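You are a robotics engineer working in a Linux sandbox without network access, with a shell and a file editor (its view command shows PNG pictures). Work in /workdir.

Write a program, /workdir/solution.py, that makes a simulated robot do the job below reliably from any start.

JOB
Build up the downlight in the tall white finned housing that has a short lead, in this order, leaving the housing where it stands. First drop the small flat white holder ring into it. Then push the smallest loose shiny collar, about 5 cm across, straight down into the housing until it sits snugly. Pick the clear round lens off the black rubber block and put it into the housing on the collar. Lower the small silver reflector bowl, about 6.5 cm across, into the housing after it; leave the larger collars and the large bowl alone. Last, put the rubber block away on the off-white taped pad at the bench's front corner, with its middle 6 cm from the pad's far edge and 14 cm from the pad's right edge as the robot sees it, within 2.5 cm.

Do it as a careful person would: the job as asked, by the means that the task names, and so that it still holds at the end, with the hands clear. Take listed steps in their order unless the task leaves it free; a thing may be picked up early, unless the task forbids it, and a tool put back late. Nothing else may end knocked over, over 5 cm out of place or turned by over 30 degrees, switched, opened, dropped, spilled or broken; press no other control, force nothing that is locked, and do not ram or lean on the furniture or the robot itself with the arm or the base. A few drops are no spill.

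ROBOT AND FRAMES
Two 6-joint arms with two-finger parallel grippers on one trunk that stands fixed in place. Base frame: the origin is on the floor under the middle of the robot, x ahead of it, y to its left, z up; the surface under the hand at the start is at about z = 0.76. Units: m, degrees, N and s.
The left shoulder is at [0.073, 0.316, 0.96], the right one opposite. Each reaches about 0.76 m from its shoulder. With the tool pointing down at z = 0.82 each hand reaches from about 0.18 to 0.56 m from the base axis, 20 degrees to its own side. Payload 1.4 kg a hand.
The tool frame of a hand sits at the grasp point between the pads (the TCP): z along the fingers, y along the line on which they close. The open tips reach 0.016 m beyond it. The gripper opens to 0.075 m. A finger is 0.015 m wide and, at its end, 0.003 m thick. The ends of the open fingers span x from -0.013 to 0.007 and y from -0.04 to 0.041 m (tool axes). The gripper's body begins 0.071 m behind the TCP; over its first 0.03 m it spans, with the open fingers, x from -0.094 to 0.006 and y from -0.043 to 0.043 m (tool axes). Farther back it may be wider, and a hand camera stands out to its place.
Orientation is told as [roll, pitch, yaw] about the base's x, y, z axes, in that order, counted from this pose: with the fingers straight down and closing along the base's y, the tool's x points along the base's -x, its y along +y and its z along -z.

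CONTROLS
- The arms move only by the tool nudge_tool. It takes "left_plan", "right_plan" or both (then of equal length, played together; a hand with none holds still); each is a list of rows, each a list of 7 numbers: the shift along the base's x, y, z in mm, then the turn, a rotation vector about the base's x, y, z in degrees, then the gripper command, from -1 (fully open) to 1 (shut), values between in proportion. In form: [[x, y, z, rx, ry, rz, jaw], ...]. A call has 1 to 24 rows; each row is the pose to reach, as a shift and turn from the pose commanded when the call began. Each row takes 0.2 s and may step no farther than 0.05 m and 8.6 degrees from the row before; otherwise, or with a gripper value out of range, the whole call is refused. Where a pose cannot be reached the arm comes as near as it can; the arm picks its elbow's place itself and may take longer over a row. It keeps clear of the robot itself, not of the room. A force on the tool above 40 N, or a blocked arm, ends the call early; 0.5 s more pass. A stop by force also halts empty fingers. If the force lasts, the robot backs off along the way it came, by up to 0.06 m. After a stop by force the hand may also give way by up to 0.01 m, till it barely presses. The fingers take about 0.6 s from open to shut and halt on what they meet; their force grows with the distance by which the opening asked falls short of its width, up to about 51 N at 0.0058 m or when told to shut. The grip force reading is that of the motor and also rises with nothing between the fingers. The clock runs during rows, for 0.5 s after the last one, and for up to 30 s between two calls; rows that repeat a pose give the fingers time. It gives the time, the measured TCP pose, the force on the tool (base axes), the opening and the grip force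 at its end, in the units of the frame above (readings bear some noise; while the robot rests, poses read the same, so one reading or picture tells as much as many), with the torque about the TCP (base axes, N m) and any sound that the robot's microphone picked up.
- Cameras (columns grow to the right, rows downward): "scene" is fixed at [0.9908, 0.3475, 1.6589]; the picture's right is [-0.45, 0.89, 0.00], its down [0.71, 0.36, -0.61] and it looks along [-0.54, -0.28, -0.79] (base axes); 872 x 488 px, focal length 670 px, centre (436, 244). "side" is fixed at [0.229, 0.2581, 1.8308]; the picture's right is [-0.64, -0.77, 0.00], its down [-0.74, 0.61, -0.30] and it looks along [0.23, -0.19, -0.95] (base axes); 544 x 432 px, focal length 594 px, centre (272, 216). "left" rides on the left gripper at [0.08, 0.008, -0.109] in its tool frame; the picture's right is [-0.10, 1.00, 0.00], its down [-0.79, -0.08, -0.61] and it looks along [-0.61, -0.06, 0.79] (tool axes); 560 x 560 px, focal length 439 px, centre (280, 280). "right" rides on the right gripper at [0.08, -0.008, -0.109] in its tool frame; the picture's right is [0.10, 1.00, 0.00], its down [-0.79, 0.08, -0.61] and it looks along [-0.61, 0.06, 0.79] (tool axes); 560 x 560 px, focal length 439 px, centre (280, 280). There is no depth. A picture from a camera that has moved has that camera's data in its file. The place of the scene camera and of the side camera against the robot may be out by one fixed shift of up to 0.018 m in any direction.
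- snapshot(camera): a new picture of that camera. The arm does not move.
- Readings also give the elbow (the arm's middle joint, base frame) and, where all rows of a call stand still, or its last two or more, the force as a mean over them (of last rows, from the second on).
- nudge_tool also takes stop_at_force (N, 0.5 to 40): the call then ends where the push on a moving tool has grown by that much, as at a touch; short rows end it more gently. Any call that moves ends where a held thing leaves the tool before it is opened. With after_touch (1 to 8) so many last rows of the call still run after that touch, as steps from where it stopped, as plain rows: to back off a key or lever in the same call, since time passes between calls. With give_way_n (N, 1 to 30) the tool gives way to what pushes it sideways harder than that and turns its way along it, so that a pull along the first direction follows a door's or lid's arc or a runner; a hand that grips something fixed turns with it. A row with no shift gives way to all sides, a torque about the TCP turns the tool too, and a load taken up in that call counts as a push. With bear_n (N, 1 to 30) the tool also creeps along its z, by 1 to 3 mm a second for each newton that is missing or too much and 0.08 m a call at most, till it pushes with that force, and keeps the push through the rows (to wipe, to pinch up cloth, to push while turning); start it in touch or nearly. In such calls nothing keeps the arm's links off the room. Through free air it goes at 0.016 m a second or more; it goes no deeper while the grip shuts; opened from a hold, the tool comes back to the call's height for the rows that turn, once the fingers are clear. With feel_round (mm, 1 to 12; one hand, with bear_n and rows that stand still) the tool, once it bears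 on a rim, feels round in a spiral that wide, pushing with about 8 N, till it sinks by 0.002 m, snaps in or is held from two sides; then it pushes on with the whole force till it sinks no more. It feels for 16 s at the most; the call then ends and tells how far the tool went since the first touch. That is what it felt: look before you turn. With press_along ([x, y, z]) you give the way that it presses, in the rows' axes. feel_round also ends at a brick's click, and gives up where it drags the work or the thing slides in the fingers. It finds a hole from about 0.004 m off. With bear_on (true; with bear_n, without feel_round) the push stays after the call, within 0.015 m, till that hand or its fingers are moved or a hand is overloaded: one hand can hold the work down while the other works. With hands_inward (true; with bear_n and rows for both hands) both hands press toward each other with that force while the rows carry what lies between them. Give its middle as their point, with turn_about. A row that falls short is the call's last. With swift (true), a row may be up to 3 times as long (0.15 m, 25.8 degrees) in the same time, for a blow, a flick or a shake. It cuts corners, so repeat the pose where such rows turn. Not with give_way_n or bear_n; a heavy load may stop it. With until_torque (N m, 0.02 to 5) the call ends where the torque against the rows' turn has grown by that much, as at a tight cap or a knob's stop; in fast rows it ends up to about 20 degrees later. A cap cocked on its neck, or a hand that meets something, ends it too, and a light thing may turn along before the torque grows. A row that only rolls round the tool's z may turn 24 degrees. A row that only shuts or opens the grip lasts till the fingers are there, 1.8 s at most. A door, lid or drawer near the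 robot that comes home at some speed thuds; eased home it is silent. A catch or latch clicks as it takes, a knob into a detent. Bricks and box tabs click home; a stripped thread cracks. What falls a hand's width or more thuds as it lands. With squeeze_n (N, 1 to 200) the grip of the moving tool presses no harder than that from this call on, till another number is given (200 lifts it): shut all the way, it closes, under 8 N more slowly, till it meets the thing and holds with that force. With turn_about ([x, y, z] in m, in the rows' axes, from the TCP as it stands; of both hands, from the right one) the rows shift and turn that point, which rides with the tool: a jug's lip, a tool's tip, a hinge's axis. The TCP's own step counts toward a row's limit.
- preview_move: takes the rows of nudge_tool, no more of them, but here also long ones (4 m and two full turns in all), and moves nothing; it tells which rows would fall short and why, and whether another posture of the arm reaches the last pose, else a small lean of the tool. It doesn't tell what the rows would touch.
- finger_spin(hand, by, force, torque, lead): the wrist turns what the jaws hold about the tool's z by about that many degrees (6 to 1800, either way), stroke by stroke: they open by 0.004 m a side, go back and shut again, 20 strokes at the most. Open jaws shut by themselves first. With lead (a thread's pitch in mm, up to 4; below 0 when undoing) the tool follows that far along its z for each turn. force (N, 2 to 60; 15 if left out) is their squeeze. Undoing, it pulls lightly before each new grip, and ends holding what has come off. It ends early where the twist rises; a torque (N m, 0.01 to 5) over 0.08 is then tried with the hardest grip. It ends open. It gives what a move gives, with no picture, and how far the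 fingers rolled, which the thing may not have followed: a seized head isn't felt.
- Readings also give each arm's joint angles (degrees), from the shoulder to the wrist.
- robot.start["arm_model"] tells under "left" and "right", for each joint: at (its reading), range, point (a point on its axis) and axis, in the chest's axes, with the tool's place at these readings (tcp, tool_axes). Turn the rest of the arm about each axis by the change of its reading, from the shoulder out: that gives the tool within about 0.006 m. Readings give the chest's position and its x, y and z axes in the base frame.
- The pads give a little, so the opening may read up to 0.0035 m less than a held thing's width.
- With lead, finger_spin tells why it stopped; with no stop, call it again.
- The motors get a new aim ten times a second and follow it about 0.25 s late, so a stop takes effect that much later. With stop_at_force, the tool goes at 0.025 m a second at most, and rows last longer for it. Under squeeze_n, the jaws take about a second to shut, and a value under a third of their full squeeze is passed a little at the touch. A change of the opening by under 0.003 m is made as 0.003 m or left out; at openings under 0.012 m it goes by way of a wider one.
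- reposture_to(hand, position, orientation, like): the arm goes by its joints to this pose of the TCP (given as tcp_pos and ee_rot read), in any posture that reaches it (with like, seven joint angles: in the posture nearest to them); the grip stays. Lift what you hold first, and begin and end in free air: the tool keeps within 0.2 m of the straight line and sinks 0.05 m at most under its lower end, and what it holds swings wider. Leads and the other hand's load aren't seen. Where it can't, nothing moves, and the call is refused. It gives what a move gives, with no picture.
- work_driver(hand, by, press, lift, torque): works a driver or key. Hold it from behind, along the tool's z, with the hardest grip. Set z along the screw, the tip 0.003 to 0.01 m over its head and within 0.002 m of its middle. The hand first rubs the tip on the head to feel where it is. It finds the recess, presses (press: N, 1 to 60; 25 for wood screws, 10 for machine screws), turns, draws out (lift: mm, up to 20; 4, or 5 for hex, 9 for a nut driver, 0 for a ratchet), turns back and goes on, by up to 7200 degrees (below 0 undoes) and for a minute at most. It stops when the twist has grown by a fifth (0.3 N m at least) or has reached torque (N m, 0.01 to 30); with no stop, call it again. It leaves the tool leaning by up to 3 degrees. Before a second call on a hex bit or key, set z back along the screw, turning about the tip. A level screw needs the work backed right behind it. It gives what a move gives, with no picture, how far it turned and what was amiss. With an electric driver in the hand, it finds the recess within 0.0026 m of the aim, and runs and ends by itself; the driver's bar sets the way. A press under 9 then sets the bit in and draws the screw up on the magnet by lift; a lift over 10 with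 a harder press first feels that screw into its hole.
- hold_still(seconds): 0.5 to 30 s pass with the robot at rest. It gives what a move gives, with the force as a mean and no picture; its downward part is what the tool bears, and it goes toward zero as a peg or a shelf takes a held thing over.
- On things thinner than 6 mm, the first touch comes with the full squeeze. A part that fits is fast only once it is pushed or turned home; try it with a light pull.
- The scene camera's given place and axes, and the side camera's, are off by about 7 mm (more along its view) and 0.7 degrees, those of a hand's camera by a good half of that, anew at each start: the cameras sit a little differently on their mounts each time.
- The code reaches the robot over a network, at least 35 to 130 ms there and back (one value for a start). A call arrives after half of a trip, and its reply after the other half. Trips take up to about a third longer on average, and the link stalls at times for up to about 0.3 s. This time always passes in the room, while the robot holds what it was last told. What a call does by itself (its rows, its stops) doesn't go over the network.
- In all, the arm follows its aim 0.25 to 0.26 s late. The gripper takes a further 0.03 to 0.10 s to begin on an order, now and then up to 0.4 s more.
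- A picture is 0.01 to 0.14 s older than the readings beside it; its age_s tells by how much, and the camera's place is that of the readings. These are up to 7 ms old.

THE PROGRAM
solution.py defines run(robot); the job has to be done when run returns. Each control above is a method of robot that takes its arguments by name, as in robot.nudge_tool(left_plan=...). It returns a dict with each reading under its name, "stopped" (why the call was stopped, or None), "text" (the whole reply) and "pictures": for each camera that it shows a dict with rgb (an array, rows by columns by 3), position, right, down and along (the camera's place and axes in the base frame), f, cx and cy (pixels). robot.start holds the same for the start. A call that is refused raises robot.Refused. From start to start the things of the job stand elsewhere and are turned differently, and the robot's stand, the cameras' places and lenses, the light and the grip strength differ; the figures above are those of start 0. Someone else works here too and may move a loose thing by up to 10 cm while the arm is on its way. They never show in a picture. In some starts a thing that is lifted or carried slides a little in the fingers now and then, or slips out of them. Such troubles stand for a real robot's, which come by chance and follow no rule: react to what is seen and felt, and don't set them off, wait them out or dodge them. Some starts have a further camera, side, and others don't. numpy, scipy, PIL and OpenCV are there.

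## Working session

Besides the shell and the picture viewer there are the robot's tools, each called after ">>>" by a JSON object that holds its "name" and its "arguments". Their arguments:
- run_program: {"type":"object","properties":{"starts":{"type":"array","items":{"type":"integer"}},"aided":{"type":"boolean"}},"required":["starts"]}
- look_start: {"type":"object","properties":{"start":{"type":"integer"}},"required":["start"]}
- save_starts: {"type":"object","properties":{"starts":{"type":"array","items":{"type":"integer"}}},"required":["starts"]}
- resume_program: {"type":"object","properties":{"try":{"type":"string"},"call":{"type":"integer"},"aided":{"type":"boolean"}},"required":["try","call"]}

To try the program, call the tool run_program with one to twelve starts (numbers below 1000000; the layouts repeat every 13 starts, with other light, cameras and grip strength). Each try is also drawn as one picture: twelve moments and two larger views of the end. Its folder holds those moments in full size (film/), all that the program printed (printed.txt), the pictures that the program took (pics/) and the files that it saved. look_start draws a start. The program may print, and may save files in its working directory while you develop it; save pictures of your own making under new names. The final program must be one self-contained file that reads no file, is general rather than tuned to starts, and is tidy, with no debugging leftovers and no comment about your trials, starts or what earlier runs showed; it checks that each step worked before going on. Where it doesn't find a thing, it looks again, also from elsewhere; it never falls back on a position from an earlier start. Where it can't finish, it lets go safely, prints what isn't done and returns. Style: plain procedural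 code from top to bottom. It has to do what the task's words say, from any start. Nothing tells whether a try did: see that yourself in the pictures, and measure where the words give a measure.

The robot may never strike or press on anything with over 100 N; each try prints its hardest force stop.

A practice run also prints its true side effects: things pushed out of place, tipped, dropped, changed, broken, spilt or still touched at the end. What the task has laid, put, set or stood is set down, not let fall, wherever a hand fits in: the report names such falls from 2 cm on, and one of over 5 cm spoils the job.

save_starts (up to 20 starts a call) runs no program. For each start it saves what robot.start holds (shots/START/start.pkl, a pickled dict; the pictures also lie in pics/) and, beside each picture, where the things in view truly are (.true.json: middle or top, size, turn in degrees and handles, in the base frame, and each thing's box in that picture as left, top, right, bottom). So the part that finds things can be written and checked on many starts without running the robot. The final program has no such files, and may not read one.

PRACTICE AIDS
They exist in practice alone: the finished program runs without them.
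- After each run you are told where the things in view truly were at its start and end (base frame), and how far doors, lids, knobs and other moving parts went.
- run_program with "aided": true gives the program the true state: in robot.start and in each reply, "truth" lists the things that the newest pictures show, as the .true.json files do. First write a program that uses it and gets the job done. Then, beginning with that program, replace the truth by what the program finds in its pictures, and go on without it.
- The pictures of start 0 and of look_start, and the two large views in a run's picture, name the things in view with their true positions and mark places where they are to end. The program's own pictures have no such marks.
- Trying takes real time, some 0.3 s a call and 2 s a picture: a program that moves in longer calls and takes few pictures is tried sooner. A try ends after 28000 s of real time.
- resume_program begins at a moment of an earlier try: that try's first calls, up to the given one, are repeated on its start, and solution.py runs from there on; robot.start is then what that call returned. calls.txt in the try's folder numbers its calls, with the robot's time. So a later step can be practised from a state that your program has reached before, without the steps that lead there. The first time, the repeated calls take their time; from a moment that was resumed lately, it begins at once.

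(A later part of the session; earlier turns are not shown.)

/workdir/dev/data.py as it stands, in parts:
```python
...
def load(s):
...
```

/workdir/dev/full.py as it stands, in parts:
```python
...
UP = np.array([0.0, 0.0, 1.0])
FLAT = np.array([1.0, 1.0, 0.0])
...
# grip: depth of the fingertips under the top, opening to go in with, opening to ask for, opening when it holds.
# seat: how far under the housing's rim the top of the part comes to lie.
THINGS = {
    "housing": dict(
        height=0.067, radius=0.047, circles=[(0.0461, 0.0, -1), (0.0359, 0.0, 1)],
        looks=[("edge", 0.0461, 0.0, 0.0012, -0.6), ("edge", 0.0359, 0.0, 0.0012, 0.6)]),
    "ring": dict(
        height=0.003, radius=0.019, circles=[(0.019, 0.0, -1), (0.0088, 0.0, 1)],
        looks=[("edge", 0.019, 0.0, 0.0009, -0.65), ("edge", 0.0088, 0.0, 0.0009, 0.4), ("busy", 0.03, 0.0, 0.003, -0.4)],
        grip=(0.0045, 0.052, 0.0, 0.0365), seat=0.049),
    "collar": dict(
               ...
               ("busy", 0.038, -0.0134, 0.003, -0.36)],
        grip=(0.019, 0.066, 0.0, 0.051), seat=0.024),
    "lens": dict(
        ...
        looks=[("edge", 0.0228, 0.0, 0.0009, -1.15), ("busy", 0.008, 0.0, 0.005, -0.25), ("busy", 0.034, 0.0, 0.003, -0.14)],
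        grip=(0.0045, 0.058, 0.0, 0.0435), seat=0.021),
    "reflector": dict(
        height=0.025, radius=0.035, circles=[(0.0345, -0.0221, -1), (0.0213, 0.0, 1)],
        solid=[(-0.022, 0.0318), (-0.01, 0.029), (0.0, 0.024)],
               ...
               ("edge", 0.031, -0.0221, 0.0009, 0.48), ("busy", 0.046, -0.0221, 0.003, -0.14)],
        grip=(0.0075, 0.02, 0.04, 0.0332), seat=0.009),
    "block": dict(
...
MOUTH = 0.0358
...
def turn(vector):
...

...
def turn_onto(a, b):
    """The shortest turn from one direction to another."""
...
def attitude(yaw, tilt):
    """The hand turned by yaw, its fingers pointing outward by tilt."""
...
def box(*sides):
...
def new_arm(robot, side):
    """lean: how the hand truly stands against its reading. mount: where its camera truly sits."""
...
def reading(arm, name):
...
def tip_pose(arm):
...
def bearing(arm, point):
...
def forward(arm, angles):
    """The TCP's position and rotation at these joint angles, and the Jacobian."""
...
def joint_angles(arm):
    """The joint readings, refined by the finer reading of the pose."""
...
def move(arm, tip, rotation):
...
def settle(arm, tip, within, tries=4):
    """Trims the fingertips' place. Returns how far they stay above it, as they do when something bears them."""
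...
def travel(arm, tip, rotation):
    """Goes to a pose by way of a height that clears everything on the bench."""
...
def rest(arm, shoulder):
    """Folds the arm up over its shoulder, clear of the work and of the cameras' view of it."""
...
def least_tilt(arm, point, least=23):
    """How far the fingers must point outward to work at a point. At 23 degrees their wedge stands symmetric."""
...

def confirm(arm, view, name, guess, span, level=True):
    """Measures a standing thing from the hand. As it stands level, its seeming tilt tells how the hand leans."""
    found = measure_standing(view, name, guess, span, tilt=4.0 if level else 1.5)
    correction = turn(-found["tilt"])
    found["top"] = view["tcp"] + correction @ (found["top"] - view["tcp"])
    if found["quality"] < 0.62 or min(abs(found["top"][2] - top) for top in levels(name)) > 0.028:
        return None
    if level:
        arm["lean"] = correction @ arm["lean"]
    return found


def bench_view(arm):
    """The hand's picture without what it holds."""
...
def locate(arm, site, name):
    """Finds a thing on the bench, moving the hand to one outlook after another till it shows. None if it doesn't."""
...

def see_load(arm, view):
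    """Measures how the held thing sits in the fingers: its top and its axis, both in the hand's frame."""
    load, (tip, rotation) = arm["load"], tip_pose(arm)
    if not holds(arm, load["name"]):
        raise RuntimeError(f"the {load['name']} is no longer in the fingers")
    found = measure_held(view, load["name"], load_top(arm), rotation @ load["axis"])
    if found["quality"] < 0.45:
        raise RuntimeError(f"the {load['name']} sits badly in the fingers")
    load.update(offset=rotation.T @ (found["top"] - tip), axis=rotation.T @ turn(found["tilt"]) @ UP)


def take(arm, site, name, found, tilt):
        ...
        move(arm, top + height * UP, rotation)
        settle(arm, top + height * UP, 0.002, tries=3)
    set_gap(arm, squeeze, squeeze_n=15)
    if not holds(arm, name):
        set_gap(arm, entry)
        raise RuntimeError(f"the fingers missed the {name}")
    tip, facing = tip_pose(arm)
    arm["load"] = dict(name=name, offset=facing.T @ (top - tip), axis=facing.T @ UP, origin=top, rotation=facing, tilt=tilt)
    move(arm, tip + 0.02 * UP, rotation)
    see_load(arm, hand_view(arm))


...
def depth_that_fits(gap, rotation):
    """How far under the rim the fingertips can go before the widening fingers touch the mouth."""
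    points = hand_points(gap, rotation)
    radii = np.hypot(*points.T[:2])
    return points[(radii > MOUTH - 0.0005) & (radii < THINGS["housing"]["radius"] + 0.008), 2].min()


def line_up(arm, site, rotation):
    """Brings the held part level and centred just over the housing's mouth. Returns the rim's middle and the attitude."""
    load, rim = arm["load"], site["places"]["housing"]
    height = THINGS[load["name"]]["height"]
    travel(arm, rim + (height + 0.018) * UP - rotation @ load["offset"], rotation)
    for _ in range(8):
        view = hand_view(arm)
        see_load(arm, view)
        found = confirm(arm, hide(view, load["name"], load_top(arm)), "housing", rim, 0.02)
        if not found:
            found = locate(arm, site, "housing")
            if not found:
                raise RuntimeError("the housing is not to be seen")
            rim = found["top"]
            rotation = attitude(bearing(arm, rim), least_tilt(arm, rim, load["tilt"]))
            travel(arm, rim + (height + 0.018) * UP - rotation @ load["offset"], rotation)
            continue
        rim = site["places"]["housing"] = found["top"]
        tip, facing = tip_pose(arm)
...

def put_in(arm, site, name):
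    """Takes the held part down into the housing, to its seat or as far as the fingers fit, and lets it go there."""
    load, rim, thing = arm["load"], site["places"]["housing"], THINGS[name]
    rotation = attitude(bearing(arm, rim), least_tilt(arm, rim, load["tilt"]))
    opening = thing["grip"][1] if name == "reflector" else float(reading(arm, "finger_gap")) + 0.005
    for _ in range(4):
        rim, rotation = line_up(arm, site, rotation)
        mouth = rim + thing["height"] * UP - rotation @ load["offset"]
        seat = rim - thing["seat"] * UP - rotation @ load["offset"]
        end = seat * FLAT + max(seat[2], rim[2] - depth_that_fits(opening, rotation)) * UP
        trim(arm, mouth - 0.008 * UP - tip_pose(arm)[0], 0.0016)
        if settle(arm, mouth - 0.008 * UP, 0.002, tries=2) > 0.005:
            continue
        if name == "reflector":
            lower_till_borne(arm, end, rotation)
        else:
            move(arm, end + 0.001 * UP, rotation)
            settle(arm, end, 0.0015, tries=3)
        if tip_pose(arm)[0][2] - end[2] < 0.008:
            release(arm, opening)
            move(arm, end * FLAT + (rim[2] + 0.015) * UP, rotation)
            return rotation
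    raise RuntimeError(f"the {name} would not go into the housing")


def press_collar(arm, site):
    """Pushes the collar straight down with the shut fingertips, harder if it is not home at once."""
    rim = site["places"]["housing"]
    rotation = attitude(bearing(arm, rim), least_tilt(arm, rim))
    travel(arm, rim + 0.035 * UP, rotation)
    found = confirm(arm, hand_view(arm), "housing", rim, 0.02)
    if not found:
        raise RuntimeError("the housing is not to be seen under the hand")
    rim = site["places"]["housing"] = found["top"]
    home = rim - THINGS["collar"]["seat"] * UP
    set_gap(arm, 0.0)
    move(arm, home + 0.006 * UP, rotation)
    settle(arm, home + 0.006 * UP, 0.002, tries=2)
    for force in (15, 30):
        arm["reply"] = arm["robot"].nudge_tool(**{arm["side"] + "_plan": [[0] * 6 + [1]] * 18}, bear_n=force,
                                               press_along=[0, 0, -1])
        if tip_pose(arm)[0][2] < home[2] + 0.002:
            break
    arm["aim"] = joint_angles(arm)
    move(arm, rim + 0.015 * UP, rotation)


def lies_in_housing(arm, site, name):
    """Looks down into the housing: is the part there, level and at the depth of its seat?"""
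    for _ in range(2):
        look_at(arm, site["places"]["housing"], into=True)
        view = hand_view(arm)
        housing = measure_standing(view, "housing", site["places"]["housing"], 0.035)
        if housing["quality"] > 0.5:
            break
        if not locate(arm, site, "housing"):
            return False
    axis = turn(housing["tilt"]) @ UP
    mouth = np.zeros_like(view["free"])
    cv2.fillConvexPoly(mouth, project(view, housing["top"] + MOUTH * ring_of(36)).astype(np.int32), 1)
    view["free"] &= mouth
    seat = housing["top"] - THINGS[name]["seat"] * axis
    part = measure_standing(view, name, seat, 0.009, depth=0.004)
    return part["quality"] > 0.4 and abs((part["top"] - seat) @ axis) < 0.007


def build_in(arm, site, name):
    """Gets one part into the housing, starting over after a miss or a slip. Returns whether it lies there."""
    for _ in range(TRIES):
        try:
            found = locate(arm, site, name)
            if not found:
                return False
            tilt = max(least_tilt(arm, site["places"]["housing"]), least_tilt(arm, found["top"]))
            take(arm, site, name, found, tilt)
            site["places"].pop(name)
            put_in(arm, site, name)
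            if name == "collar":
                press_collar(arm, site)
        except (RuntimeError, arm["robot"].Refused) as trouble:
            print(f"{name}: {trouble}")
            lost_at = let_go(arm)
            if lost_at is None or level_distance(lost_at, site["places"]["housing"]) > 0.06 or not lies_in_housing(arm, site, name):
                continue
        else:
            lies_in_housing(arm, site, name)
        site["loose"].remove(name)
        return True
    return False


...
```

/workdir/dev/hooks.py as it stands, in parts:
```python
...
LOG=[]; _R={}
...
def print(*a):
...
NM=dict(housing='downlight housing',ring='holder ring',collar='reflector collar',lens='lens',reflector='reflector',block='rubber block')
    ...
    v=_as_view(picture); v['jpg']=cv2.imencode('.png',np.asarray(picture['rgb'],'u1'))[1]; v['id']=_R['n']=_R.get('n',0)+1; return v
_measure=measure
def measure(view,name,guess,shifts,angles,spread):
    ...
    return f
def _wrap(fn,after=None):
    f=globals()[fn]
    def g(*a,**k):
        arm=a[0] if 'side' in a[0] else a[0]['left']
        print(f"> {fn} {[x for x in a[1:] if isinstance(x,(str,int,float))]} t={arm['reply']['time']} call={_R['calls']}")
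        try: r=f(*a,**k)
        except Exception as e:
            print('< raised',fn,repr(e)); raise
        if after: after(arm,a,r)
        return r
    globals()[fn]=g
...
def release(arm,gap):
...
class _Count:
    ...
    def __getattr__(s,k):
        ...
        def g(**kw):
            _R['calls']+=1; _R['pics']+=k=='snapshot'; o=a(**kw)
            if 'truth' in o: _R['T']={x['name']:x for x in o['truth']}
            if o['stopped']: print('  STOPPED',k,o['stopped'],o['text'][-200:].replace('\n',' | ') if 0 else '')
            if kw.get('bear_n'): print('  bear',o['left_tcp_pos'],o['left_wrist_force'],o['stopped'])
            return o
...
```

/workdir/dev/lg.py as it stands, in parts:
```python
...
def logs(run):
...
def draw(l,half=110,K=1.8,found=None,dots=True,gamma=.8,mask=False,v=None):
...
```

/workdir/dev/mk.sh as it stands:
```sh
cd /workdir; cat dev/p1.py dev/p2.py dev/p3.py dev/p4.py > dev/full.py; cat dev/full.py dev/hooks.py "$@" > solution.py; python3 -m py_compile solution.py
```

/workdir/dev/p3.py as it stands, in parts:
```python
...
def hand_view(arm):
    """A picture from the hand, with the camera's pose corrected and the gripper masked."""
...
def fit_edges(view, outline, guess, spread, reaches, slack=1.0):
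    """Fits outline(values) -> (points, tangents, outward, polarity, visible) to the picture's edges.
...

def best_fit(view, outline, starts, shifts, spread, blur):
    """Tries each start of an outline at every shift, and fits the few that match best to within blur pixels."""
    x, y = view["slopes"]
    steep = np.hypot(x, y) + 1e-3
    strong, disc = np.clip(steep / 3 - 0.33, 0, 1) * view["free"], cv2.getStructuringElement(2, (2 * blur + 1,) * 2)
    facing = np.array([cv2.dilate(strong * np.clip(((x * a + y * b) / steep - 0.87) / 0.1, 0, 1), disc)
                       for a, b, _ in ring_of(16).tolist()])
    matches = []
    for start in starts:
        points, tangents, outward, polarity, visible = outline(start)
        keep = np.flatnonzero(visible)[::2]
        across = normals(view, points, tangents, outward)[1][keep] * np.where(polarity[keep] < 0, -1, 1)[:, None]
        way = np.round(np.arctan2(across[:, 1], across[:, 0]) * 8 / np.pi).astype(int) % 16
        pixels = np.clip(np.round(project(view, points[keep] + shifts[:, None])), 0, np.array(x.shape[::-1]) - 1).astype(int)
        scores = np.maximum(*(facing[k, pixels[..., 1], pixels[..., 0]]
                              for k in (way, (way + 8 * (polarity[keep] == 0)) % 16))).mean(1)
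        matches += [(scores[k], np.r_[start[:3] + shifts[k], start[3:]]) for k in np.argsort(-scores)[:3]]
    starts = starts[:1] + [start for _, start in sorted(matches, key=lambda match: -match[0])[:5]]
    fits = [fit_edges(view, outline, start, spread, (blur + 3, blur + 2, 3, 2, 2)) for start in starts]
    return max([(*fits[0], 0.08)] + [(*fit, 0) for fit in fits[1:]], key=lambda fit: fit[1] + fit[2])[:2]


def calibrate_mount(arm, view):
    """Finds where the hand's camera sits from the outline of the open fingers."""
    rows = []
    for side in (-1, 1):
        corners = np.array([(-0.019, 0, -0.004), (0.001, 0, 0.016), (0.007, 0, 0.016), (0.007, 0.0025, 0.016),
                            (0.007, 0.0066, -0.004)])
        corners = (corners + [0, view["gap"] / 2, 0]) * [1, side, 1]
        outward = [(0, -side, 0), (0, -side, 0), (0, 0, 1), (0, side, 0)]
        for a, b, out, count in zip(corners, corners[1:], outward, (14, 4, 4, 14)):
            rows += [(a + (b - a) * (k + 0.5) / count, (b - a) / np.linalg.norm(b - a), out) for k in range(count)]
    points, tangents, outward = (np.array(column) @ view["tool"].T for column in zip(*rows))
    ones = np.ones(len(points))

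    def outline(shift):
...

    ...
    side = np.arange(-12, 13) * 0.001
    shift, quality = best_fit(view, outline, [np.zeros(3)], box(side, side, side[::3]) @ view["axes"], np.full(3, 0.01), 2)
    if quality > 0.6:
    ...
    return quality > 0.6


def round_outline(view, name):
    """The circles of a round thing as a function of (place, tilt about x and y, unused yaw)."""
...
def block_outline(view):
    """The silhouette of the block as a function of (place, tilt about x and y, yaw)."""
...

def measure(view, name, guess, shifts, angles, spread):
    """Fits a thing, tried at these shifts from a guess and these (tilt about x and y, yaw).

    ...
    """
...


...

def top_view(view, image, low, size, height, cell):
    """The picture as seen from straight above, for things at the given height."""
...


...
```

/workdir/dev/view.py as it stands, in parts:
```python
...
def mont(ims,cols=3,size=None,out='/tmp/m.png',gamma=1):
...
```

View /tmp/m.png

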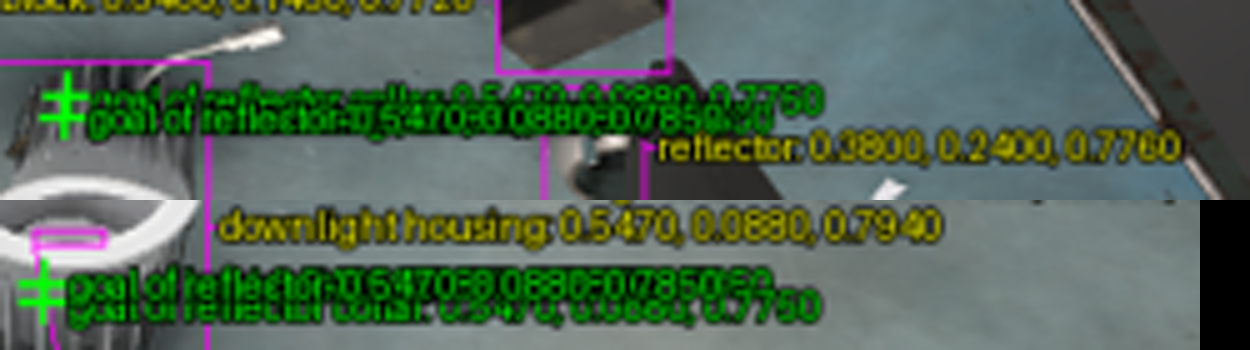

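```bash
cd /workdir; cat > dev/ed.py <<'E'
class Ed:
    def __init__(s,f): s.f='/workdir/dev/'+f; s.s=open(s.f).read()
    def rep(s,a,b):
        assert s.s.count(a)>=1,a
        s.s=s.s.replace(a,b); return s
    def sub(s,a,b,new):
        i=s.s.index(a); j=s.s.index(b,i+1) if b else len(s.s); s.s=s.s[:i]+new+s.s[j:]; return s
    def save(s): open(s.f,'w').write(s.s)
E
python3 - <<'E'
import sys; sys.path.insert(0,'dev')
from ed import Ed
e=Ed('p3.py')
e.rep('''    starts = starts[:1] + [start for _, start in sorted(matches, key=lambda match: -match[0])[:5]]
    fits = [fit_edges(view, outline, start, spread, (blur + 3, blur + 2, 3, 2, 2)) for start in starts]
    return max([(*fits[0], 0.08)] + [(*fit, 0) for fit in fits[1:]], key=lambda fit: fit[1] + fit[2])[:2]
''','''    starts = [start for _, start in sorted(matches, key=lambda match: -match[0])[:5]]
    return max((fit_edges(view, outline, start, spread, (5, 4, 3, 2, 2)) for start in starts), key=lambda fit: fit[1])
''')
e.rep('''def best_fit(view, outline, starts, shifts, spread, blur):
    """Tries each start of an outline at every shift, and fits the few that match best to within blur pixels."""''','''def best_fit(view, outline, starts, shifts, spread):
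    """Tries each start of an outline at every shift, and fits the few that match the picture's edges best."""''')
e.rep('cv2.getStructuringElement(2, (2 * blur + 1,) * 2)','cv2.getStructuringElement(cv2.MORPH_ELLIPSE, (5, 5))')
e.rep('np.full(3, 0.01), 2)','np.full(3, 0.01))')
e.sub('def measure(','def top_view','''def outline_of(view, name):
    return block_outline(view) if name == "block" else round_outline(view, name)


def as_found(values, quality):
    """A fitted thing: its place, its tilt, its yaw and how much of its outline fits."""
    return dict(top=values[:3], tilt=np.r_[values[3:5], 0], yaw=values[5], quality=quality)


def measure_standing(view, name, guess, span, depth=0.016, tilt=3.0):
    """Fits a thing that stands about level, within span of a guess along the bench and depth along the line of sight."""
    sight = guess - view["position"]
    pitch = 3.5 * np.linalg.norm(sight) / view["f"]
    side = np.arange(-round(span / pitch), round(span / pitch) + 1) * pitch
    along = np.arange(-round(depth / 0.008), round(depth / 0.008) + 1) * 0.008
    shifts = box(side, side, along) @ np.vstack([np.eye(3)[:2], sight / np.linalg.norm(sight)])
    starts = [np.r_[guess, 0, 0, yaw] for yaw in (range(-90, 90, 6) if name == "block" else [0])]
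    spread = np.array([0.02, 0.02, max(depth, 0.0003), tilt, tilt, 10])
    return as_found(*best_fit(view, outline_of(view, name), starts, shifts, spread))


def measure_held(view, name, guess, axis, enough):
    """Fits a thing in the fingers. Unless enough of it fits as before, it has slid along the pads or swung between them."""
    closing, outline = view["tool"][:, 1], outline_of(view, name)
    yaw = np.degrees(np.arctan2(-closing[0], closing[1]))
    starts = [np.r_[guess, turn_onto(UP, turn(swing * closing) @ axis)[:2], yaw] for swing in range(-32, 33, 4)]
    before = starts[len(starts) // 2]
    quality = fit_edges(view, outline, before, np.array([1e-4, 1e-4, 1e-4, 0.2, 0.2, 3]), (2, 2), 1.5)[1]
    if quality > enough:
        return as_found(before, quality)
    side = np.arange(-9, 10) * 0.001
    shifts = box(side, [0], side) @ view["tool"].T
    return as_found(*best_fit(view, outline, starts, shifts, np.array([0.002, 0.002, 0.002, 3, 3, 3])))


''')
e.save()
e=Ed('p1.py')
e.rep("circles=[(0.0345, -0.0221, -1), (0.0213, 0.0, 1)]","circles=[(0.0345, -0.0221, 0), (0.0213, 0.0, 0)]")
e.rep("grip=(0.0045, 0.052, 0.0, 0.0365), seat","grip=(0.0045, 0.052, 0.0, 0.0365), loosen=0.041, seat")
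e.rep("grip=(0.019, 0.066, 0.0, 0.051), seat","grip=(0.019, 0.066, 0.0, 0.051), loosen=0.0552, seat")
e.rep("grip=(0.0045, 0.058, 0.0, 0.0435), seat","grip=(0.004, 0.058, 0.0, 0.0435), loosen=0.0475, seat")
e.rep("grip=(0.0075, 0.02, 0.04, 0.0332), seat","grip=(0.0075, 0.02, 0.04, 0.0332), loosen=0.02, seat")
e.rep("# seat: how far","# loosen: the opening that lets it go inside the housing.\n# seat: how far")
e.save()
e=Ed('p4.py')
e.rep('def see_load(arm, view):','def see_load(arm, view, enough=0.5):')
e.rep('rotation @ load["axis"])\n    if found["quality"] < 0.45','rotation @ load["axis"], enough)\n    if found["quality"] < 0.45')
e.rep('''    move(arm, tip + 0.02 * UP, rotation)
    see_load(arm, hand_view(arm))''','''    move(arm, tip + 0.02 * UP, rotation)
    see_load(arm, hand_view(arm), enough=1.0)''')
e.rep('def confirm(arm, view, name, guess, span, level=True):','def confirm(arm, view, name, guess, span, level=True, enough=0.62):')
e.rep('found["quality"] < 0.62 or','found["quality"] < enough or')
e.rep('"housing", rim, 0.02)\n        if not found:\n            found','"housing", rim, 0.02, enough=0.5)\n        if not found:\n            found')
e.rep('radii > MOUTH - 0.0005','radii > MOUTH - 0.0025')
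e.rep('''    opening = thing["grip"][1] if name == "reflector" else float(reading(arm, "finger_gap")) + 0.005
''','')
e.rep('depth_that_fits(opening, rotation)','depth_that_fits(thing["loosen"], rotation)')
e.rep('''            release(arm, opening)
            move(arm, end * FLAT + (rim[2] + 0.015) * UP, rotation)
            return rotation
''','''            release(arm, thing["loosen"])
            if name in ("ring", "collar"):
                set_gap(arm, 0.0)
            if name == "collar":
                press_collar(arm, rim, rotation)
            move(arm, end * FLAT + (rim[2] + 0.015) * UP, rotation)
            return
''')
e.sub('def press_collar','def lies_in','')
e.rep('def put_in(','''def press_collar(arm, rim, rotation):
    """Pushes the collar straight down with the shut fingertips, harder if it is not home at once."""
    home = rim - THINGS["collar"]["seat"] * UP
    move(arm, home + 0.004 * UP, rotation)
    settle(arm, home + 0.004 * UP, 0.002, tries=2)
    for force in (15, 30):
        arm["reply"] = arm["robot"].nudge_tool(**{arm["side"] + "_plan": [[0] * 6 + [1]] * 24}, bear_n=force,
                                               press_along=[0, 0, -1])
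    arm["aim"] = joint_angles(arm)


def put_in(''')
e.rep('''            if name == "collar":
                press_collar(arm, site)
''','')
e.save()
e=Ed('hooks.py')
e.sub('_measure=measure','def _wrap','''def _logged(fn):
    f0=globals()[fn]
    def g(view,name,guess,*a,**k):
        f=f0(view,name,guess,*a,**k)
        import sys; who=sys._getframe(1).f_code.co_name
        t=_R.get('T',{}).get(NM[name]); e=''
        if t and t.get('foot_top_z'): e=(f['top']-np.r_[t['centre'][:2],t['foot_top_z'][0]+THINGS[name]['height']])*1e3
        print(f'   [{len(LOG)}] {who} {name}',f['top']*1e3,'d',(f['top']-guess)*1e3,'tilt',f['tilt'][:2],'yaw %.0f'%f['yaw'] if name=='block' else '','q %.2f'%f['quality'],'err',e)
        LOG.append(dict(tag=who+' '+name,name=name,fn=fn,found=dict(f),args=(guess,*a),kw=k,truth=_R.get('T'),call=_R['calls'],view={k:(np.packbits(v) if k=='free' else v) for k,v in view.items() if k not in('grey','slopes')}))
        return f
    globals()[fn]=g
_logged('measure_standing'); _logged('measure_held')
_drive=drive
def _state(arm,tag):
    T=_R.get('T',{}); h=T.get(NM['housing']); n=_R.get('part'); t=T.get(NM.get(n)); s=''
    if h: s+=' H %s t%s'%(np.array(h['centre'])*1e3,h.get('tilt'))
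    if h and t: s+=' %s-H %s bot %.0f t%s'%(n[:3],(np.array(t['centre'])-h['centre'])[:2]*1e3,t['foot_top_z'][0]*1e3,t.get('tilt'))
    print('      .',_R['calls'],tag,'tip',tip_pose(arm)[0]*1e3,'F',reading(arm,'wrist_force'),'gap %.1f/%.0f'%(reading(arm,'finger_gap')*1e3,reading(arm,'gripper_force')),s.replace('. ',' ').replace('.]',']'))
def drive(arm,aim):
    import sys; who=sys._getframe(3).f_code.co_name
    if arm['load']: _R['part']=arm['load']['name']
    try: _drive(arm,aim)
    finally: _state(arm,who)
_set_gap=set_gap
def set_gap(arm,gap,**k):
    _set_gap(arm,gap,**k); _state(arm,'gap>%.1f'%(gap*1e3))
''')
e.rep("print('  bear',o['left_tcp_pos'],o['left_wrist_force'],o['stopped'])","print('  bear',o['left_tcp_pos'],o['left_wrist_force'],o['stopped'],[l for l in o['text'].split('\\n') if not l.startswith(('left','right','chest','time','truth'))])")
e.save()
E
sh dev/mk.sh; python3 - <<'E'
import sys; sys.path.insert(0,'/workdir/dev')
from full import *
for g in (0.041,0.0552,0.0475,0.02):
    print(g,[round(1e3*float(depth_that_fits(g,attitude(0,t))),1) for t in (23,29,35,41,45)])
E
```

```text
0.041 [25.9, 23.5, 20.2, 17.6, 15.6]
0.0552 [11.2, 9.5, 7.9, 7.0, 6.4]
0.0475 [21.3, 19.1, 16.1, 13.8, 12.0]
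0.02 [40.6, 34.9, 30.0, 25.1, 22.6]
```

>>> {"name": "run_program", "arguments": {"starts": [6,0], "aided": true}}

```text
start 6: the program ran to its end; ended at 199 s after 198 calls; force stops 0; side effects: none; picture: runs/021_start6/film.png
truly, at the start (base frame, m): holder ring middle [0.515, 0.127, 0.762], turned 3.0 degrees; downlight housing middle [0.593, 0.011, 0.794], turned -10.0 degrees; reflector collar middle [0.41, -0.06, 0.774], turned -90.0 degrees; first housing mouth top [0.593, 0.011, 0.775], turned -2.0 degrees; lens middle [0.39, 0.04, 0.785], turned -90.0 degrees; reflector middle [0.43, 0.14, 0.776], turned -90.0 degrees; rubber block middle [0.39, 0.04, 0.772], turned -90.0 degrees; taped work pad top [0.384, -0.282, 0.762], turned -90.0 degrees; large reflector collar middle [0.418, 0.602, 0.78], turned -22.0 degrees; tissue paper middle [0.36, 0.256, 0.762], its own corners [[0.351, 0.253, 0.764], [0.356, 0.247, 0.76], [0.369, 0.258, 0.76], [0.363, 0.265, 0.76]], 100% lying open; right torque collar middle [0.375, -0.405, 0.971], turned to 60.0 degrees (shut 0.0, open 200.0); tissue paper middle [0.313, -0.315, 0.762], its own corners [[0.274, -0.296, 0.762], [0.295, -0.355, 0.762], [0.353, -0.333, 0.762], [0.332, -0.275, 0.762]], 100% lying open; electric screwdriver middle [0.376, -0.405, 1.085], turned -60.0 degrees; right driver bit middle [0.374, -0.405, 0.917], turned to -0.0 degrees (shut 0.0, open 360.0); right start lever middle [0.388, -0.426, 1.057], turned to -0.0 degrees (shut 0.0, open 4.0); large reflector collar middle [0.562, 0.483, 0.78], turned -28.0 degrees
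truly, at the end (base frame, m): holder ring middle [0.589, 0.013, 0.777], turned -8.0 degrees; downlight housing middle [0.595, 0.01, 0.794], turned -11.0 degrees; reflector collar middle [0.597, 0.011, 0.792], turned -75.0 degrees; first housing mouth top [0.595, 0.01, 0.775], turned -3.0 degrees; lens middle [0.595, 0.01, 0.807], turned -121.0 degrees; reflector middle [0.595, 0.01, 0.811], turned -95.0 degrees; rubber block middle [0.39, 0.04, 0.772], turned -90.0 degrees; taped work pad top [0.384, -0.282, 0.762], turned -90.0 degrees; electric screwdriver middle [0.376, -0.405, 1.085], turned -60.0 degrees; right torque collar middle [0.375, -0.405, 0.971], turned to 60.0 degrees (shut 0.0, open 200.0); right start lever middle [0.388, -0.426, 1.057], turned to -0.0 degrees (shut 0.0, open 4.0); right driver bit middle [0.374, -0.405, 0.917], turned to -0.0 degrees (shut 0.0, open 360.0); tissue paper middle [0.36, 0.256, 0.762], its own corners [[0.351, 0.253, 0.764], [0.356, 0.247, 0.76], [0.369, 0.258, 0.76], [0.363, 0.265, 0.76]], 100% lying open; tissue paper middle [0.313, -0.315, 0.762], its own corners [[0.274, -0.296, 0.762], [0.295, -0.355, 0.762], [0.353, -0.333, 0.762], [0.332, -0.275, 0.762]], 100% lying open; large reflector collar middle [0.418, 0.602, 0.78], turned -22.0 degrees
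truly, parts that move: right torque collar turns from 0 (shut) to 200 (open) degrees: 60 at the start, 60 to 60 on the way, 60 at the end; right driver bit turns from 0 (shut) to 360 (open) degrees: -0 at the start, -0 to -0 on the way, -0 at the end; right start lever turns from 0 (shut) to 4 (open) degrees: -0 at the start, -0 to -0 on the way, -0 at the end; first housing left screw turns from 1800 (shut) to 0 (open) degrees: -0 at the start, -0 to -0 on the way, -0 at the end
not done: block
calls 198 pics 50 real 227 s cpu 15

start 0: the program ran to its end; ended at 297 s after 339 calls; force stops 1, the hardest at 46 N; side effects: none; picture: runs/021_start0/film.png
truly, at the start (base frame, m): holder ring middle [0.568, 0.358, 0.762], turned 149.0 degrees; downlight housing middle [0.655, 0.204, 0.794], turned -23.0 degrees; reflector collar middle [0.46, 0.14, 0.774], turned -90.0 degrees; first housing mouth top [0.655, 0.204, 0.775], turned -15.0 degrees; lens middle [0.44, 0.24, 0.785], turned -90.0 degrees; reflector middle [0.48, 0.34, 0.776], turned -90.0 degrees; rubber block middle [0.44, 0.24, 0.772], turned -90.0 degrees; taped work pad top [0.434, -0.082, 0.762], turned -90.0 degrees; right driver bit middle [0.425, -0.205, 0.917], turned to -0.0 degrees (shut 0.0, open 360.0); right torque collar middle [0.425, -0.205, 0.971], turned to 60.0 degrees (shut 0.0, open 200.0); tape roll middle [0.549, -0.268, 0.786], turned -90.0 degrees; right start lever middle [0.438, -0.226, 1.057], turned to -0.0 degrees (shut 0.0, open 4.0); tissue paper middle [0.364, -0.115, 0.762], its own corners [[0.324, -0.096, 0.762], [0.345, -0.155, 0.762], [0.403, -0.133, 0.762], [0.382, -0.075, 0.762]], 100% lying open; LED test bulb middle [0.467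, -0.401, 0.69], turned 0.0 degrees; electric screwdriver middle [0.426, -0.205, 1.085], turned -60.0 degrees; right direction switch middle [0.404, -0.218, 1.143], slid to -0.0 (shut 0.0, open 0.01)
truly, at the end (base frame, m): holder ring middle [0.647, 0.207, 0.777], turned 162.0 degrees; downlight housing middle [0.656, 0.205, 0.794], turned -21.0 degrees; reflector collar middle [0.652, 0.207, 0.792], turned -86.0 degrees; first housing mouth top [0.656, 0.205, 0.775], turned -13.0 degrees; lens middle [0.654, 0.205, 0.807], turned -98.0 degrees; reflector middle [0.657, 0.206, 0.812], turned -105.0 degrees; rubber block middle [0.44, 0.24, 0.772], turned -90.0 degrees; taped work pad top [0.434, -0.082, 0.762], turned -90.0 degrees; right driver bit middle [0.425, -0.205, 0.917], turned to -0.0 degrees (shut 0.0, open 360.0); right torque collar middle [0.425, -0.205, 0.971], turned to 60.0 degrees (shut 0.0, open 200.0); tape roll middle [0.549, -0.268, 0.786], turned -90.0 degrees; right start lever middle [0.438, -0.226, 1.057], turned to -0.0 degrees (shut 0.0, open 4.0); tissue paper middle [0.364, -0.115, 0.762], its own corners [[0.324, -0.096, 0.762], [0.345, -0.155, 0.762], [0.403, -0.133, 0.762], [0.382, -0.075, 0.762]], 100% lying open; LED test bulb middle [0.467, -0.401, 0.69], turned 0.0 degrees; electric screwdriver middle [0.426, -0.205, 1.085], turned -60.0 degrees; right direction switch middle [0.404, -0.218, 1.143], slid to -0.0 (shut 0.0, open 0.01)
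truly, parts that move: right driver bit turns from 0 (shut) to 360 (open) degrees: -0 at the start, -0 to -0 on the way, -0 at the end; right torque collar turns from 0 (shut) to 200 (open) degrees: 60 at the start, 60 to 60 on the way, 60 at the end; right start lever turns from 0 (shut) to 4 (open) degrees: -0 at the start, -0 to -0 on the way, -0 at the end; right direction switch slides from 0 (shut) to 10 (open) mm: -0 at the start, -0 to -0 on the way, -0 at the end; first housing left screw turns from 1800 (shut) to 0 (open) degrees: -0 at the start, -0 to -0 on the way, -0 at the end
ring: the ring is not to be seen under the hand
lens: the lens would not line up with the housing
lens: the lens would not line up with the housing
not done: block
calls 339 pics 86 real 364 s cpu 25
```

```bash
cd /workdir; cat > dev/tr.sh <<'E'
# usage: tr.sh run start from-pattern lines [nth]
awk -v p="$3" -v n="${5:-1}" 'index($0,p){c++} c>=n{print}' /workdir/runs/$(printf %03d $1)_start$2/dbg.txt | head -$4 | sed 's/^ *//; s/  */ /g; s/\[ /[/g' | cut -c1-${W:-190}
E
sh dev/tr.sh 21 6 "put_in ['ring" 24; echo ...; sh dev/tr.sh 21 6 "put_in ['collar" 42 | tail -30
```

```text
> put_in ['ring'] t=21.0 call=24
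> line_up [] t=21.0 call=24
. 25 rise tip [512.3 120.6 883.9] F [-0.3 0.2 -1.3] gap 36.7/15 H [593 11 794] t0 rin-H [-77 114] bot 876 t0
. 26 travel tip [549.6 67.4 877.8] F [-8.7 5.2 -1.2] gap 36.7/15 H [593 11 794] t0 rin-H [-39 62] bot 871 t0
. 27 travel tip [585.5 14.9 868.4] F [-15.6 8.9 -3. ] gap 36.7/15 H [593 11 794] t0 rin-H [-4 11] bot 859 t1
. 28 travel tip [587. 16.3 842.1] F [5.1 -2.2 -1. ] gap 36.7/15 H [593 11 794] t0 rin-H [-3 10] bot 832 t1
[5] see_load ring [589.7 14.7 844.5] d [-1.9 1.5 -0. ] tilt [0.4 0.4] q 1.00 err [-0.3 -6.3 9.5]
[6] confirm housing [591.8 5.6 836.6] d [-1.2 -4.9 9.6] tilt [-0.4 0.1] q 0.95 err [-1.2 -5.4 9.6]
. 30 line_up tip [589.8 8.3 842.4] F [-5.7 3.8 0. ] gap 36.7/15 H [593 11 794] t0 rin-H [2 4] bot 834 t0
. 31 settle tip [590.2 7.7 840.5] F [-6.4 3.8 -0.3] gap 36.7/15 H [593 11 794] t0 rin-H [2 4] bot 832 t0
. 32 settle tip [589.9 6.3 840.5] F [-6.6 3.1 0.2] gap 36.7/15 H [593 11 794] t0 rin-H [2 2] bot 832 t0
. 33 settle tip [590.9 8.2 840.7] F [-4.3 2. 0.2] gap 36.7/15 H [593 11 794] t0 rin-H [1 2] bot 832 t0
. 34 settle tip [588.4 7.2 839.3] F [-12.7 7.1 -0.9] gap 36.7/15 H [593 11 794] t0 rin-H [0 3] bot 831 t0
[7] see_load ring [591. 5.7 841.7] d [0. 0. 0.] tilt [-0.1 -0.1] q 1.00 err [-2. -8.3 7.7]
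[8] confirm housing [590. 3.8 835.6] d [-1.8 -1.9 -0.9] tilt [-0.1 0.2] q 0.97 err [-3. -7.2 8.6]
. 36 settle tip [589. 5.9 840.5] F [0.3 0.8 -0.2] gap 36.7/15 H [593 11 794] t0 rin-H [0 2] bot 831 t0
. 37 settle tip [586.5 6.4 838.8] F [1.7 0. 0.1] gap 36.7/16 H [593 11 794] t0 rin-H [-2 2] bot 829 t1
. 38 settle tip [586.1 5.3 839.5] F [-5.6 3.5 -2.1] gap 36.7/16 H [593 11 794] t0 rin-H [-2 1] bot 830 t1
. 39 settle tip [588.3 5.1 841.5] F [-3.8 2.6 -0.8] gap 36.7/15 H [593 11 794] t0 rin-H [-1 0] bot 832 t0
[9] see_load ring [590.9 3.6 844. ] d [0. 0. 0.] tilt [-0.1 -0.5] q 0.83 err [-1.1 -7.4 9. ]
[10] confirm housing [590.7 4.9 836.9] d [0.6 1.1 1.2] tilt [0. -0.1] q 0.96 err [-2.3 -6.1 9.9]
. 41 settle tip [587. 7.9 841. ] F [3.7 -3.1 -0.9] gap 36.7/15 H [593 11 794] t0 rin-H [-3 1] bot 831 t1
. 42 settle tip [590.4 5.9 845.4] F [9.4 -6. 0.5] gap 36.7/16 H [593 11 794] t0 rin-H [0 -1] bot 836 t0
. 43 settle tip [587.1 5.7 841.1] F [5.5 -1.7 2.3] gap 36.7/16 H [593 11 794] t0 rin-H [-2 1] bot 832 t0
...
. 86 settle tip [586.5 10.2 853.7] F [7.6 -4.9 0.5] gap 50.8/11 H [593 11 794] t0 col-H [-2 4] bot 834 t1
. 87 settle tip [589.4 7.6 856.2] F [8.9 -4.9 0.5] gap 50.8/12 H [593 11 794] t0 col-H [1 3] bot 837 t1
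[21] see_load collar [590.3 7.3 875. ] d [-3.5 2.2 3.1] tilt [-0.6 -1.7] q 0.63 err [-3.7 -6.7 10. ]
[22] confirm housing [590.3 4.2 836.7] d [-2. -2.1 0. ] tilt [-0.2 -0.1] q 0.80 err [-2.7 -6.8 9.7]
. 89 line_up tip [590.1 5.6 852.4] F [-3.2 1.6 0.1] gap 50.8/11 H [593 11 794] t0 col-H [2 1] bot 834 t1
. 90 settle tip [590. 5.6 852.2] F [-4. 2.2 0.6] gap 50.8/11 H [593 11 794] t0 col-H [2 1] bot 834 t1
. 91 settle tip [588.9 4.2 850.6] F [-7.5 4.4 0.4] gap 50.4/12 H [593 11 794] t0 col-H [1 -1] bot 833 t1
[23] see_load collar [590. 3.7 869.4] d [0. 0. 0.] tilt [-0.3 -1.1] q 0.51 err [-4. -6.3 8.4]
[24] confirm housing [589.9 3.7 835.5] d [-0.3 -0.6 -1.2] tilt [0.1 0.1] q 0.85 err [-3.1 -7.3 8.5]
. 93 put_in tip [589.4 3.9 837.8] F [2.6 -0.7 2. ] gap 50.4/12 H [593 11 794] t0 col-H [1 -1] bot 820 t1
. 94 put_in tip [587. 5.5 822.6] F [10.4 -5.1 -0.6] gap 50.4/12 H [593 11 794] t0 col-H [-1 1] bot 803 t1
. 95 settle tip [587.1 5.4 824.9] F [-8.8 5.1 -3.1] gap 50.4/12 H [593 11 794] t0 col-H [-1 0] bot 806 t1
. 96 settle tip [589.4 4. 827. ] F [1.7 -0.5 -0.1] gap 50.4/12 H [593 11 794] t0 col-H [1 -1] bot 808 t1
release collar top [590.5 3.6 845.9] off [1.1 -0.5 18.8]
TRUE [('collar', [0.594, 0.01, 0.822], 1, [0.808, 0.837]), ('housing', [0.593, 0.011, 0.794], 0, [0.76, 0.828])]
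. 97 gap>55.2 tip [588.8 4.4 827.7] F [-2.6 0.7 -1.6] gap 55.6/0 H [593 11 794] t0 col-H [4 -1] bot 775 t4
TRUE [('collar', [0.597, 0.01, 0.792], 4, [0.775, 0.809]), ('housing', [0.593, 0.011, 0.794], 0, [0.76, 0.828])]
. 98 gap>0.0 tip [590.5 3. 833.2] F [-0.7 0.5 -0.3] gap 0.0/20 H [593 11 794] t0 col-H [4 -1] bot 775 t4
> press_collar [] t=93.1 call=98
. 99 press_collar tip [592.1 4.1 816.9] F [0. -1.2 2.2] gap 0.0/20 H [593 11 794] t0 col-H [4 -1] bot 775 t4
. 100 settle tip [590. 2.9 814.7] F [5.2 -3.1 4.2] gap 0.0/20 H [593 11 794] t0 col-H [4 -1] bot 775 t4
bear [0.6077, -0.0073, 0.817] [-4.8, 3.4, 9.5] None []
STOPPED nudge_tool stopped in row 19 (left hand): the arm was blocked (hand on something outside); the commanded pose is now the measured one 
bear [0.6108, -0.0079, 0.82] [-0.1, -0.2, 1.9] stopped in row 19 (left hand): the arm was blocked (hand on something outside); the commanded pose is now the measured one ['stops so far: 1', 
< tip [615.9 -10.6 804.3] gap 0.0 F [-0.1 -0.2 1.9] 
. 103 put_in tip [589. 5. 850.2] F [5.9 -2.8 -1. ] gap 0.0/21 H [596 10 794] t0 col-H [1 0] bot 775 t4
> lies_in_housing ['collar'] t=105.5 call=103
. 104 rise tip [591.3 4. 879.4] F [-9.8 6.4 -1.6] gap 0.0/21 H [596 10 794] t0 col-H [1 0] bot 775 t4
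. 105 travel tip [608. 6.2 903.5] F [-9.2 4.1 -0.3] gap 0.0/21 H [596 10 794] t0 col-H [1 0] bot 775 t4
. 106 travel tip [614.9 10. 926.9] F [10. -4.6 1.3] gap 0.0/20 H [596 10 794] t0 col-H [1 0] bot 775 t4
```

```bash
cd /workdir; for s in 6 0; do grep -B5 -A9 "release ring" runs/021_start$s/dbg.txt | sed 's/^ *//; s/  */ /g; s/\[ /[/g' | grep -v "TRUE\|travel" | cut -c1-150; echo; done; grep -B3 -A9 "release collar" runs/021_start0/dbg.txt | sed 's/^ *//; s/  */ /g; s/\[ /[/g' | grep -v "TRUE\|travel" | cut -c1-150; python3 - <<'E'
import sys; sys.path.insert(0,'dev')
from lg import *
ims=[]
for r in ('21.6','21.0'):
    L=logs(r)
    for i,l in enumerate(L):
        if l['tag'].startswith('lies_in') and l['name']!='housing': l['lab']=f"{r}:{i} "+l['name']; ims.append(draw(l,half=105,K=1.5))
mont(ims,cols=4)
E
```

```text
[11] see_load ring [591.3 5.9 839.7] d [0. 0. 0.] tilt [0. -0.] q 0.95 err [-0.7 -5.1 7.7]
[12] confirm housing [590.9 5.9 835.7] d [0.3 1. -1.1] tilt [0. 0.1] q 0.95 err [-2.1 -5.1 8.7]
. 46 put_in tip [587.6 7.1 824. ] F [-10.1 5.3 0.3] gap 36.7/15 H [593 11 794] t0 rin-H [-2 1] bot 815 t1
. 47 settle tip [588.3 5.6 828. ] F [-3. 1.5 -1.6] gap 36.7/16 H [593 11 794] t0 rin-H [-1 0] bot 818 t1
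. 48 put_in tip [587.1 8. 812.3] F [7.4 -4.7 -0.7] gap 36.7/16 H [593 11 794] t0 rin-H [-3 1] bot 802 t1
release ring top [589.8 6.5 814.7] off [2.7 -1.5 2.4]
. 49 gap>41.0 tip [588. 7.2 813.1] F [7.5 -3.9 -0.7] gap 40.6/0 H [593 11 794] t0 rin-H [-3 1] bot 776 t0
. 50 gap>0.0 tip [588. 7.6 816.1] F [0.8 -0.1 -0.2] gap 0.0/16 H [593 11 794] t0 rin-H [-3 1] bot 776 t0
. 51 put_in tip [589.9 6.7 855.4] F [0.5 -0.3 -1.8] gap 0.0/17 H [593 11 794] t0 rin-H [-3 1] bot 776 t0
> lies_in_housing ['ring'] t=46.7 call=51
. 52 rise tip [589.7 5.8 872.4] F [-10.9 6.2 -1.4] gap 0.0/17 H [593 11 794] t0 rin-H [-3 1] bot 776 t0

[14] see_load ring [653.8 201.7 840.7] d [0. 0. 0.] tilt [-1.2 -7.4] q 0.52 err [2.8 -4.3 5.7]
[15] confirm housing [653.7 201.9 831.9] d [-0.8 -2.3 -1.5] tilt [0.1 0.1] q 0.97 err [-1.3 -2.1 4.9]
. 56 put_in tip [651.9 203.6 826. ] F [3.5 0.4 1.3] gap 37.0/12 H [655 204 794] t0 rin-H [-2 1] bot 819 t5
. 57 settle tip [649.2 203.8 825.1] F [2.3 0.1 0.6] gap 37.0/12 H [655 204 794] t0 rin-H [-5 2] bot 818 t5
. 58 put_in tip [650.3 201.7 809.6] F [0.5 -0.1 -0.4] gap 37.0/12 H [655 204 794] t0 rin-H [-4 1] bot 802 t6
release ring top [654. 201. 811.2] off [3.7 -0.7 1.6]
. 59 gap>41.0 tip [651.1 201.7 811.8] F [1.4 0.2 -0.5] gap 41.0/0 H [655 204 794] t0 rin-H [-4 1] bot 776 t0
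. 60 gap>0.0 tip [651.8 202.5 813.4] F [1.8 0.9 -1.5] gap 0.0/39 H [655 204 794] t0 rin-H [-4 1] bot 776 t0
. 61 put_in tip [648.9 203.3 843.5] F [-8.4 1.5 -2.3] gap 0.0/39 H [655 204 794] t0 rin-H [-4 1] bot 776 t0
> lies_in_housing ['ring'] t=52.6 call=61
. 62 rise tip [651.9 203.5 880.1] F [4.4 -1. 1.5] gap 0.0/39 H [655 204 794] t0 rin-H [-4 1] bot 776 t0

. 115 settle tip [648.7 205.2 831.1] F [0.2 -1.1 -1. ] gap 50.5/12 H [655 204 794] t0 col-H [0 0] bot 816 t2
. 116 put_in tip [646.4 205. 823.8] F [3.5 -0.6 -0.4] gap 50.5/13 H [655 204 794] t0 col-H [-2 1] bot 809 t1
. 117 settle tip [648. 205. 825.9] F [-9.7 1.5 -0.9] gap 50.5/13 H [655 204 794] t0 col-H [0 1] bot 812 t1
release collar top [654.4 203.8 846.9] off [6.4 -1.2 21. ]
. 118 gap>55.2 tip [648.7 205.2 825.7] F [7.5 -1.8 0.2] gap 55.6/0 H [655 204 794] t0 col-H [1 1] bot 776 t4
. 119 gap>0.0 tip [649.4 205.1 826.6] F [4.1 -0.9 -0.8] gap 0.0/16 H [655 204 794] t0 col-H [1 1] bot 776 t4
> press_collar [] t=102.3 call=119
. 120 press_collar tip [655.6 203.1 817.4] F [-2.9 -0.2 0.3] gap 0.0/17 H [655 204 794] t0 col-H [1 1] bot 776 t4
. 121 settle tip [654.4 204. 811.7] F [-1.5 -0.2 2.2] gap 0.0/17 H [655 204 794] t0 col-H [1 1] bot 776 t4
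bear [0.6619, 0.2013, 0.8237] [-5.4, -0.2, 14.6] None []
STOPPED nudge_tool stopped in row 5 (left hand): the force on the tool passed its limit at 46 N (the readings are from after the stop); the commanded 
```

View /tmp/m.png

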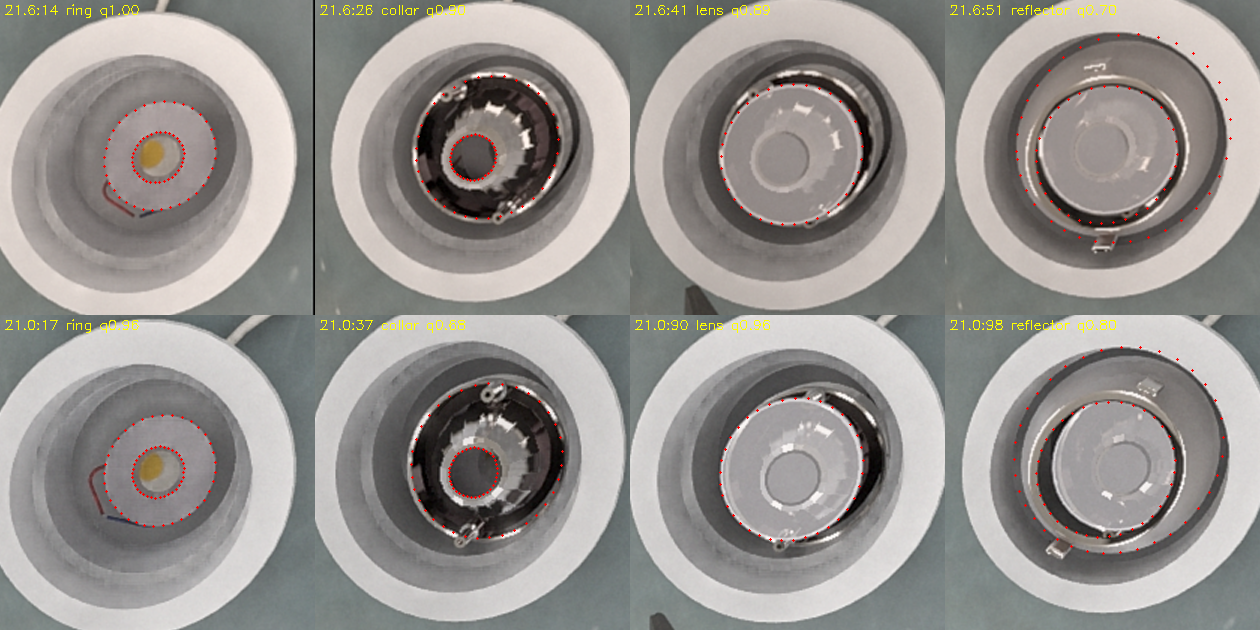

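```bash
cd /workdir; cat > dev/x1.py <<'E'

def _run(robot):
    left,right=new_arm(robot,'left'),new_arm(robot,'right'); left['inward']=-1
    site = dict(robot=robot, left=left, right=right, places={}, loose=["housing", "ring", "reflector", "lens", "collar"],
                hands={name: ["left"] for name in THINGS}, shifts={c: np.zeros(3) for c in ("scene", "side")})
    if tip_pose(right)[0][1] > -0.25: rest(right, joint_angles(right)[0])
    arm=left; rim=locate(left,site,'housing')['top']
    rot=attitude(bearing(arm,rim),least_tilt(arm,rim)); set_gap(arm,.06)
    travel(arm,rim+.035*UP,rot); rim=confirm(arm,bench_view(arm),'housing',rim,.02)['top']
    D=[]
    def rec(j,pic=True):
        top=None
        if pic:
            v=hand_view(arm); f=as_found(*best_fit(v,outline_of(v,'housing'),[np.r_[rim,0,0,0]],box(*[np.arange(-6,7)*.001]*3),np.array([.02,.02,.02,3,3,1]))); top=np.r_[f['top'],f['tilt'][:2]]
        D.append(dict(j=j,aim=arm['aim'].copy(),q=joint_angles(arm),tip=tip_pose(arm)[0],F=reading(arm,'wrist_force'),T=reading(arm,'ft_torque'),top=top,J=forward(arm,joint_angles(arm))[2],t=arm['reply']['time']))
    for j,s in ((0,.08),(3,.2),(1,.3),(2,.15)):
        rec(j)
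        for k,d in enumerate([1]*9+[-1]*14+[1]*9):
            a=arm['aim'].copy(); a[j]+=d*s*(-1 if j==1 else 1); drive(arm,a); rec(j,j==0 or k%2==0)
    pickle.dump(D,open('D.pkl','wb'))
E
sh dev/mk.sh dev/x1.py
```

```text
(no output)
```

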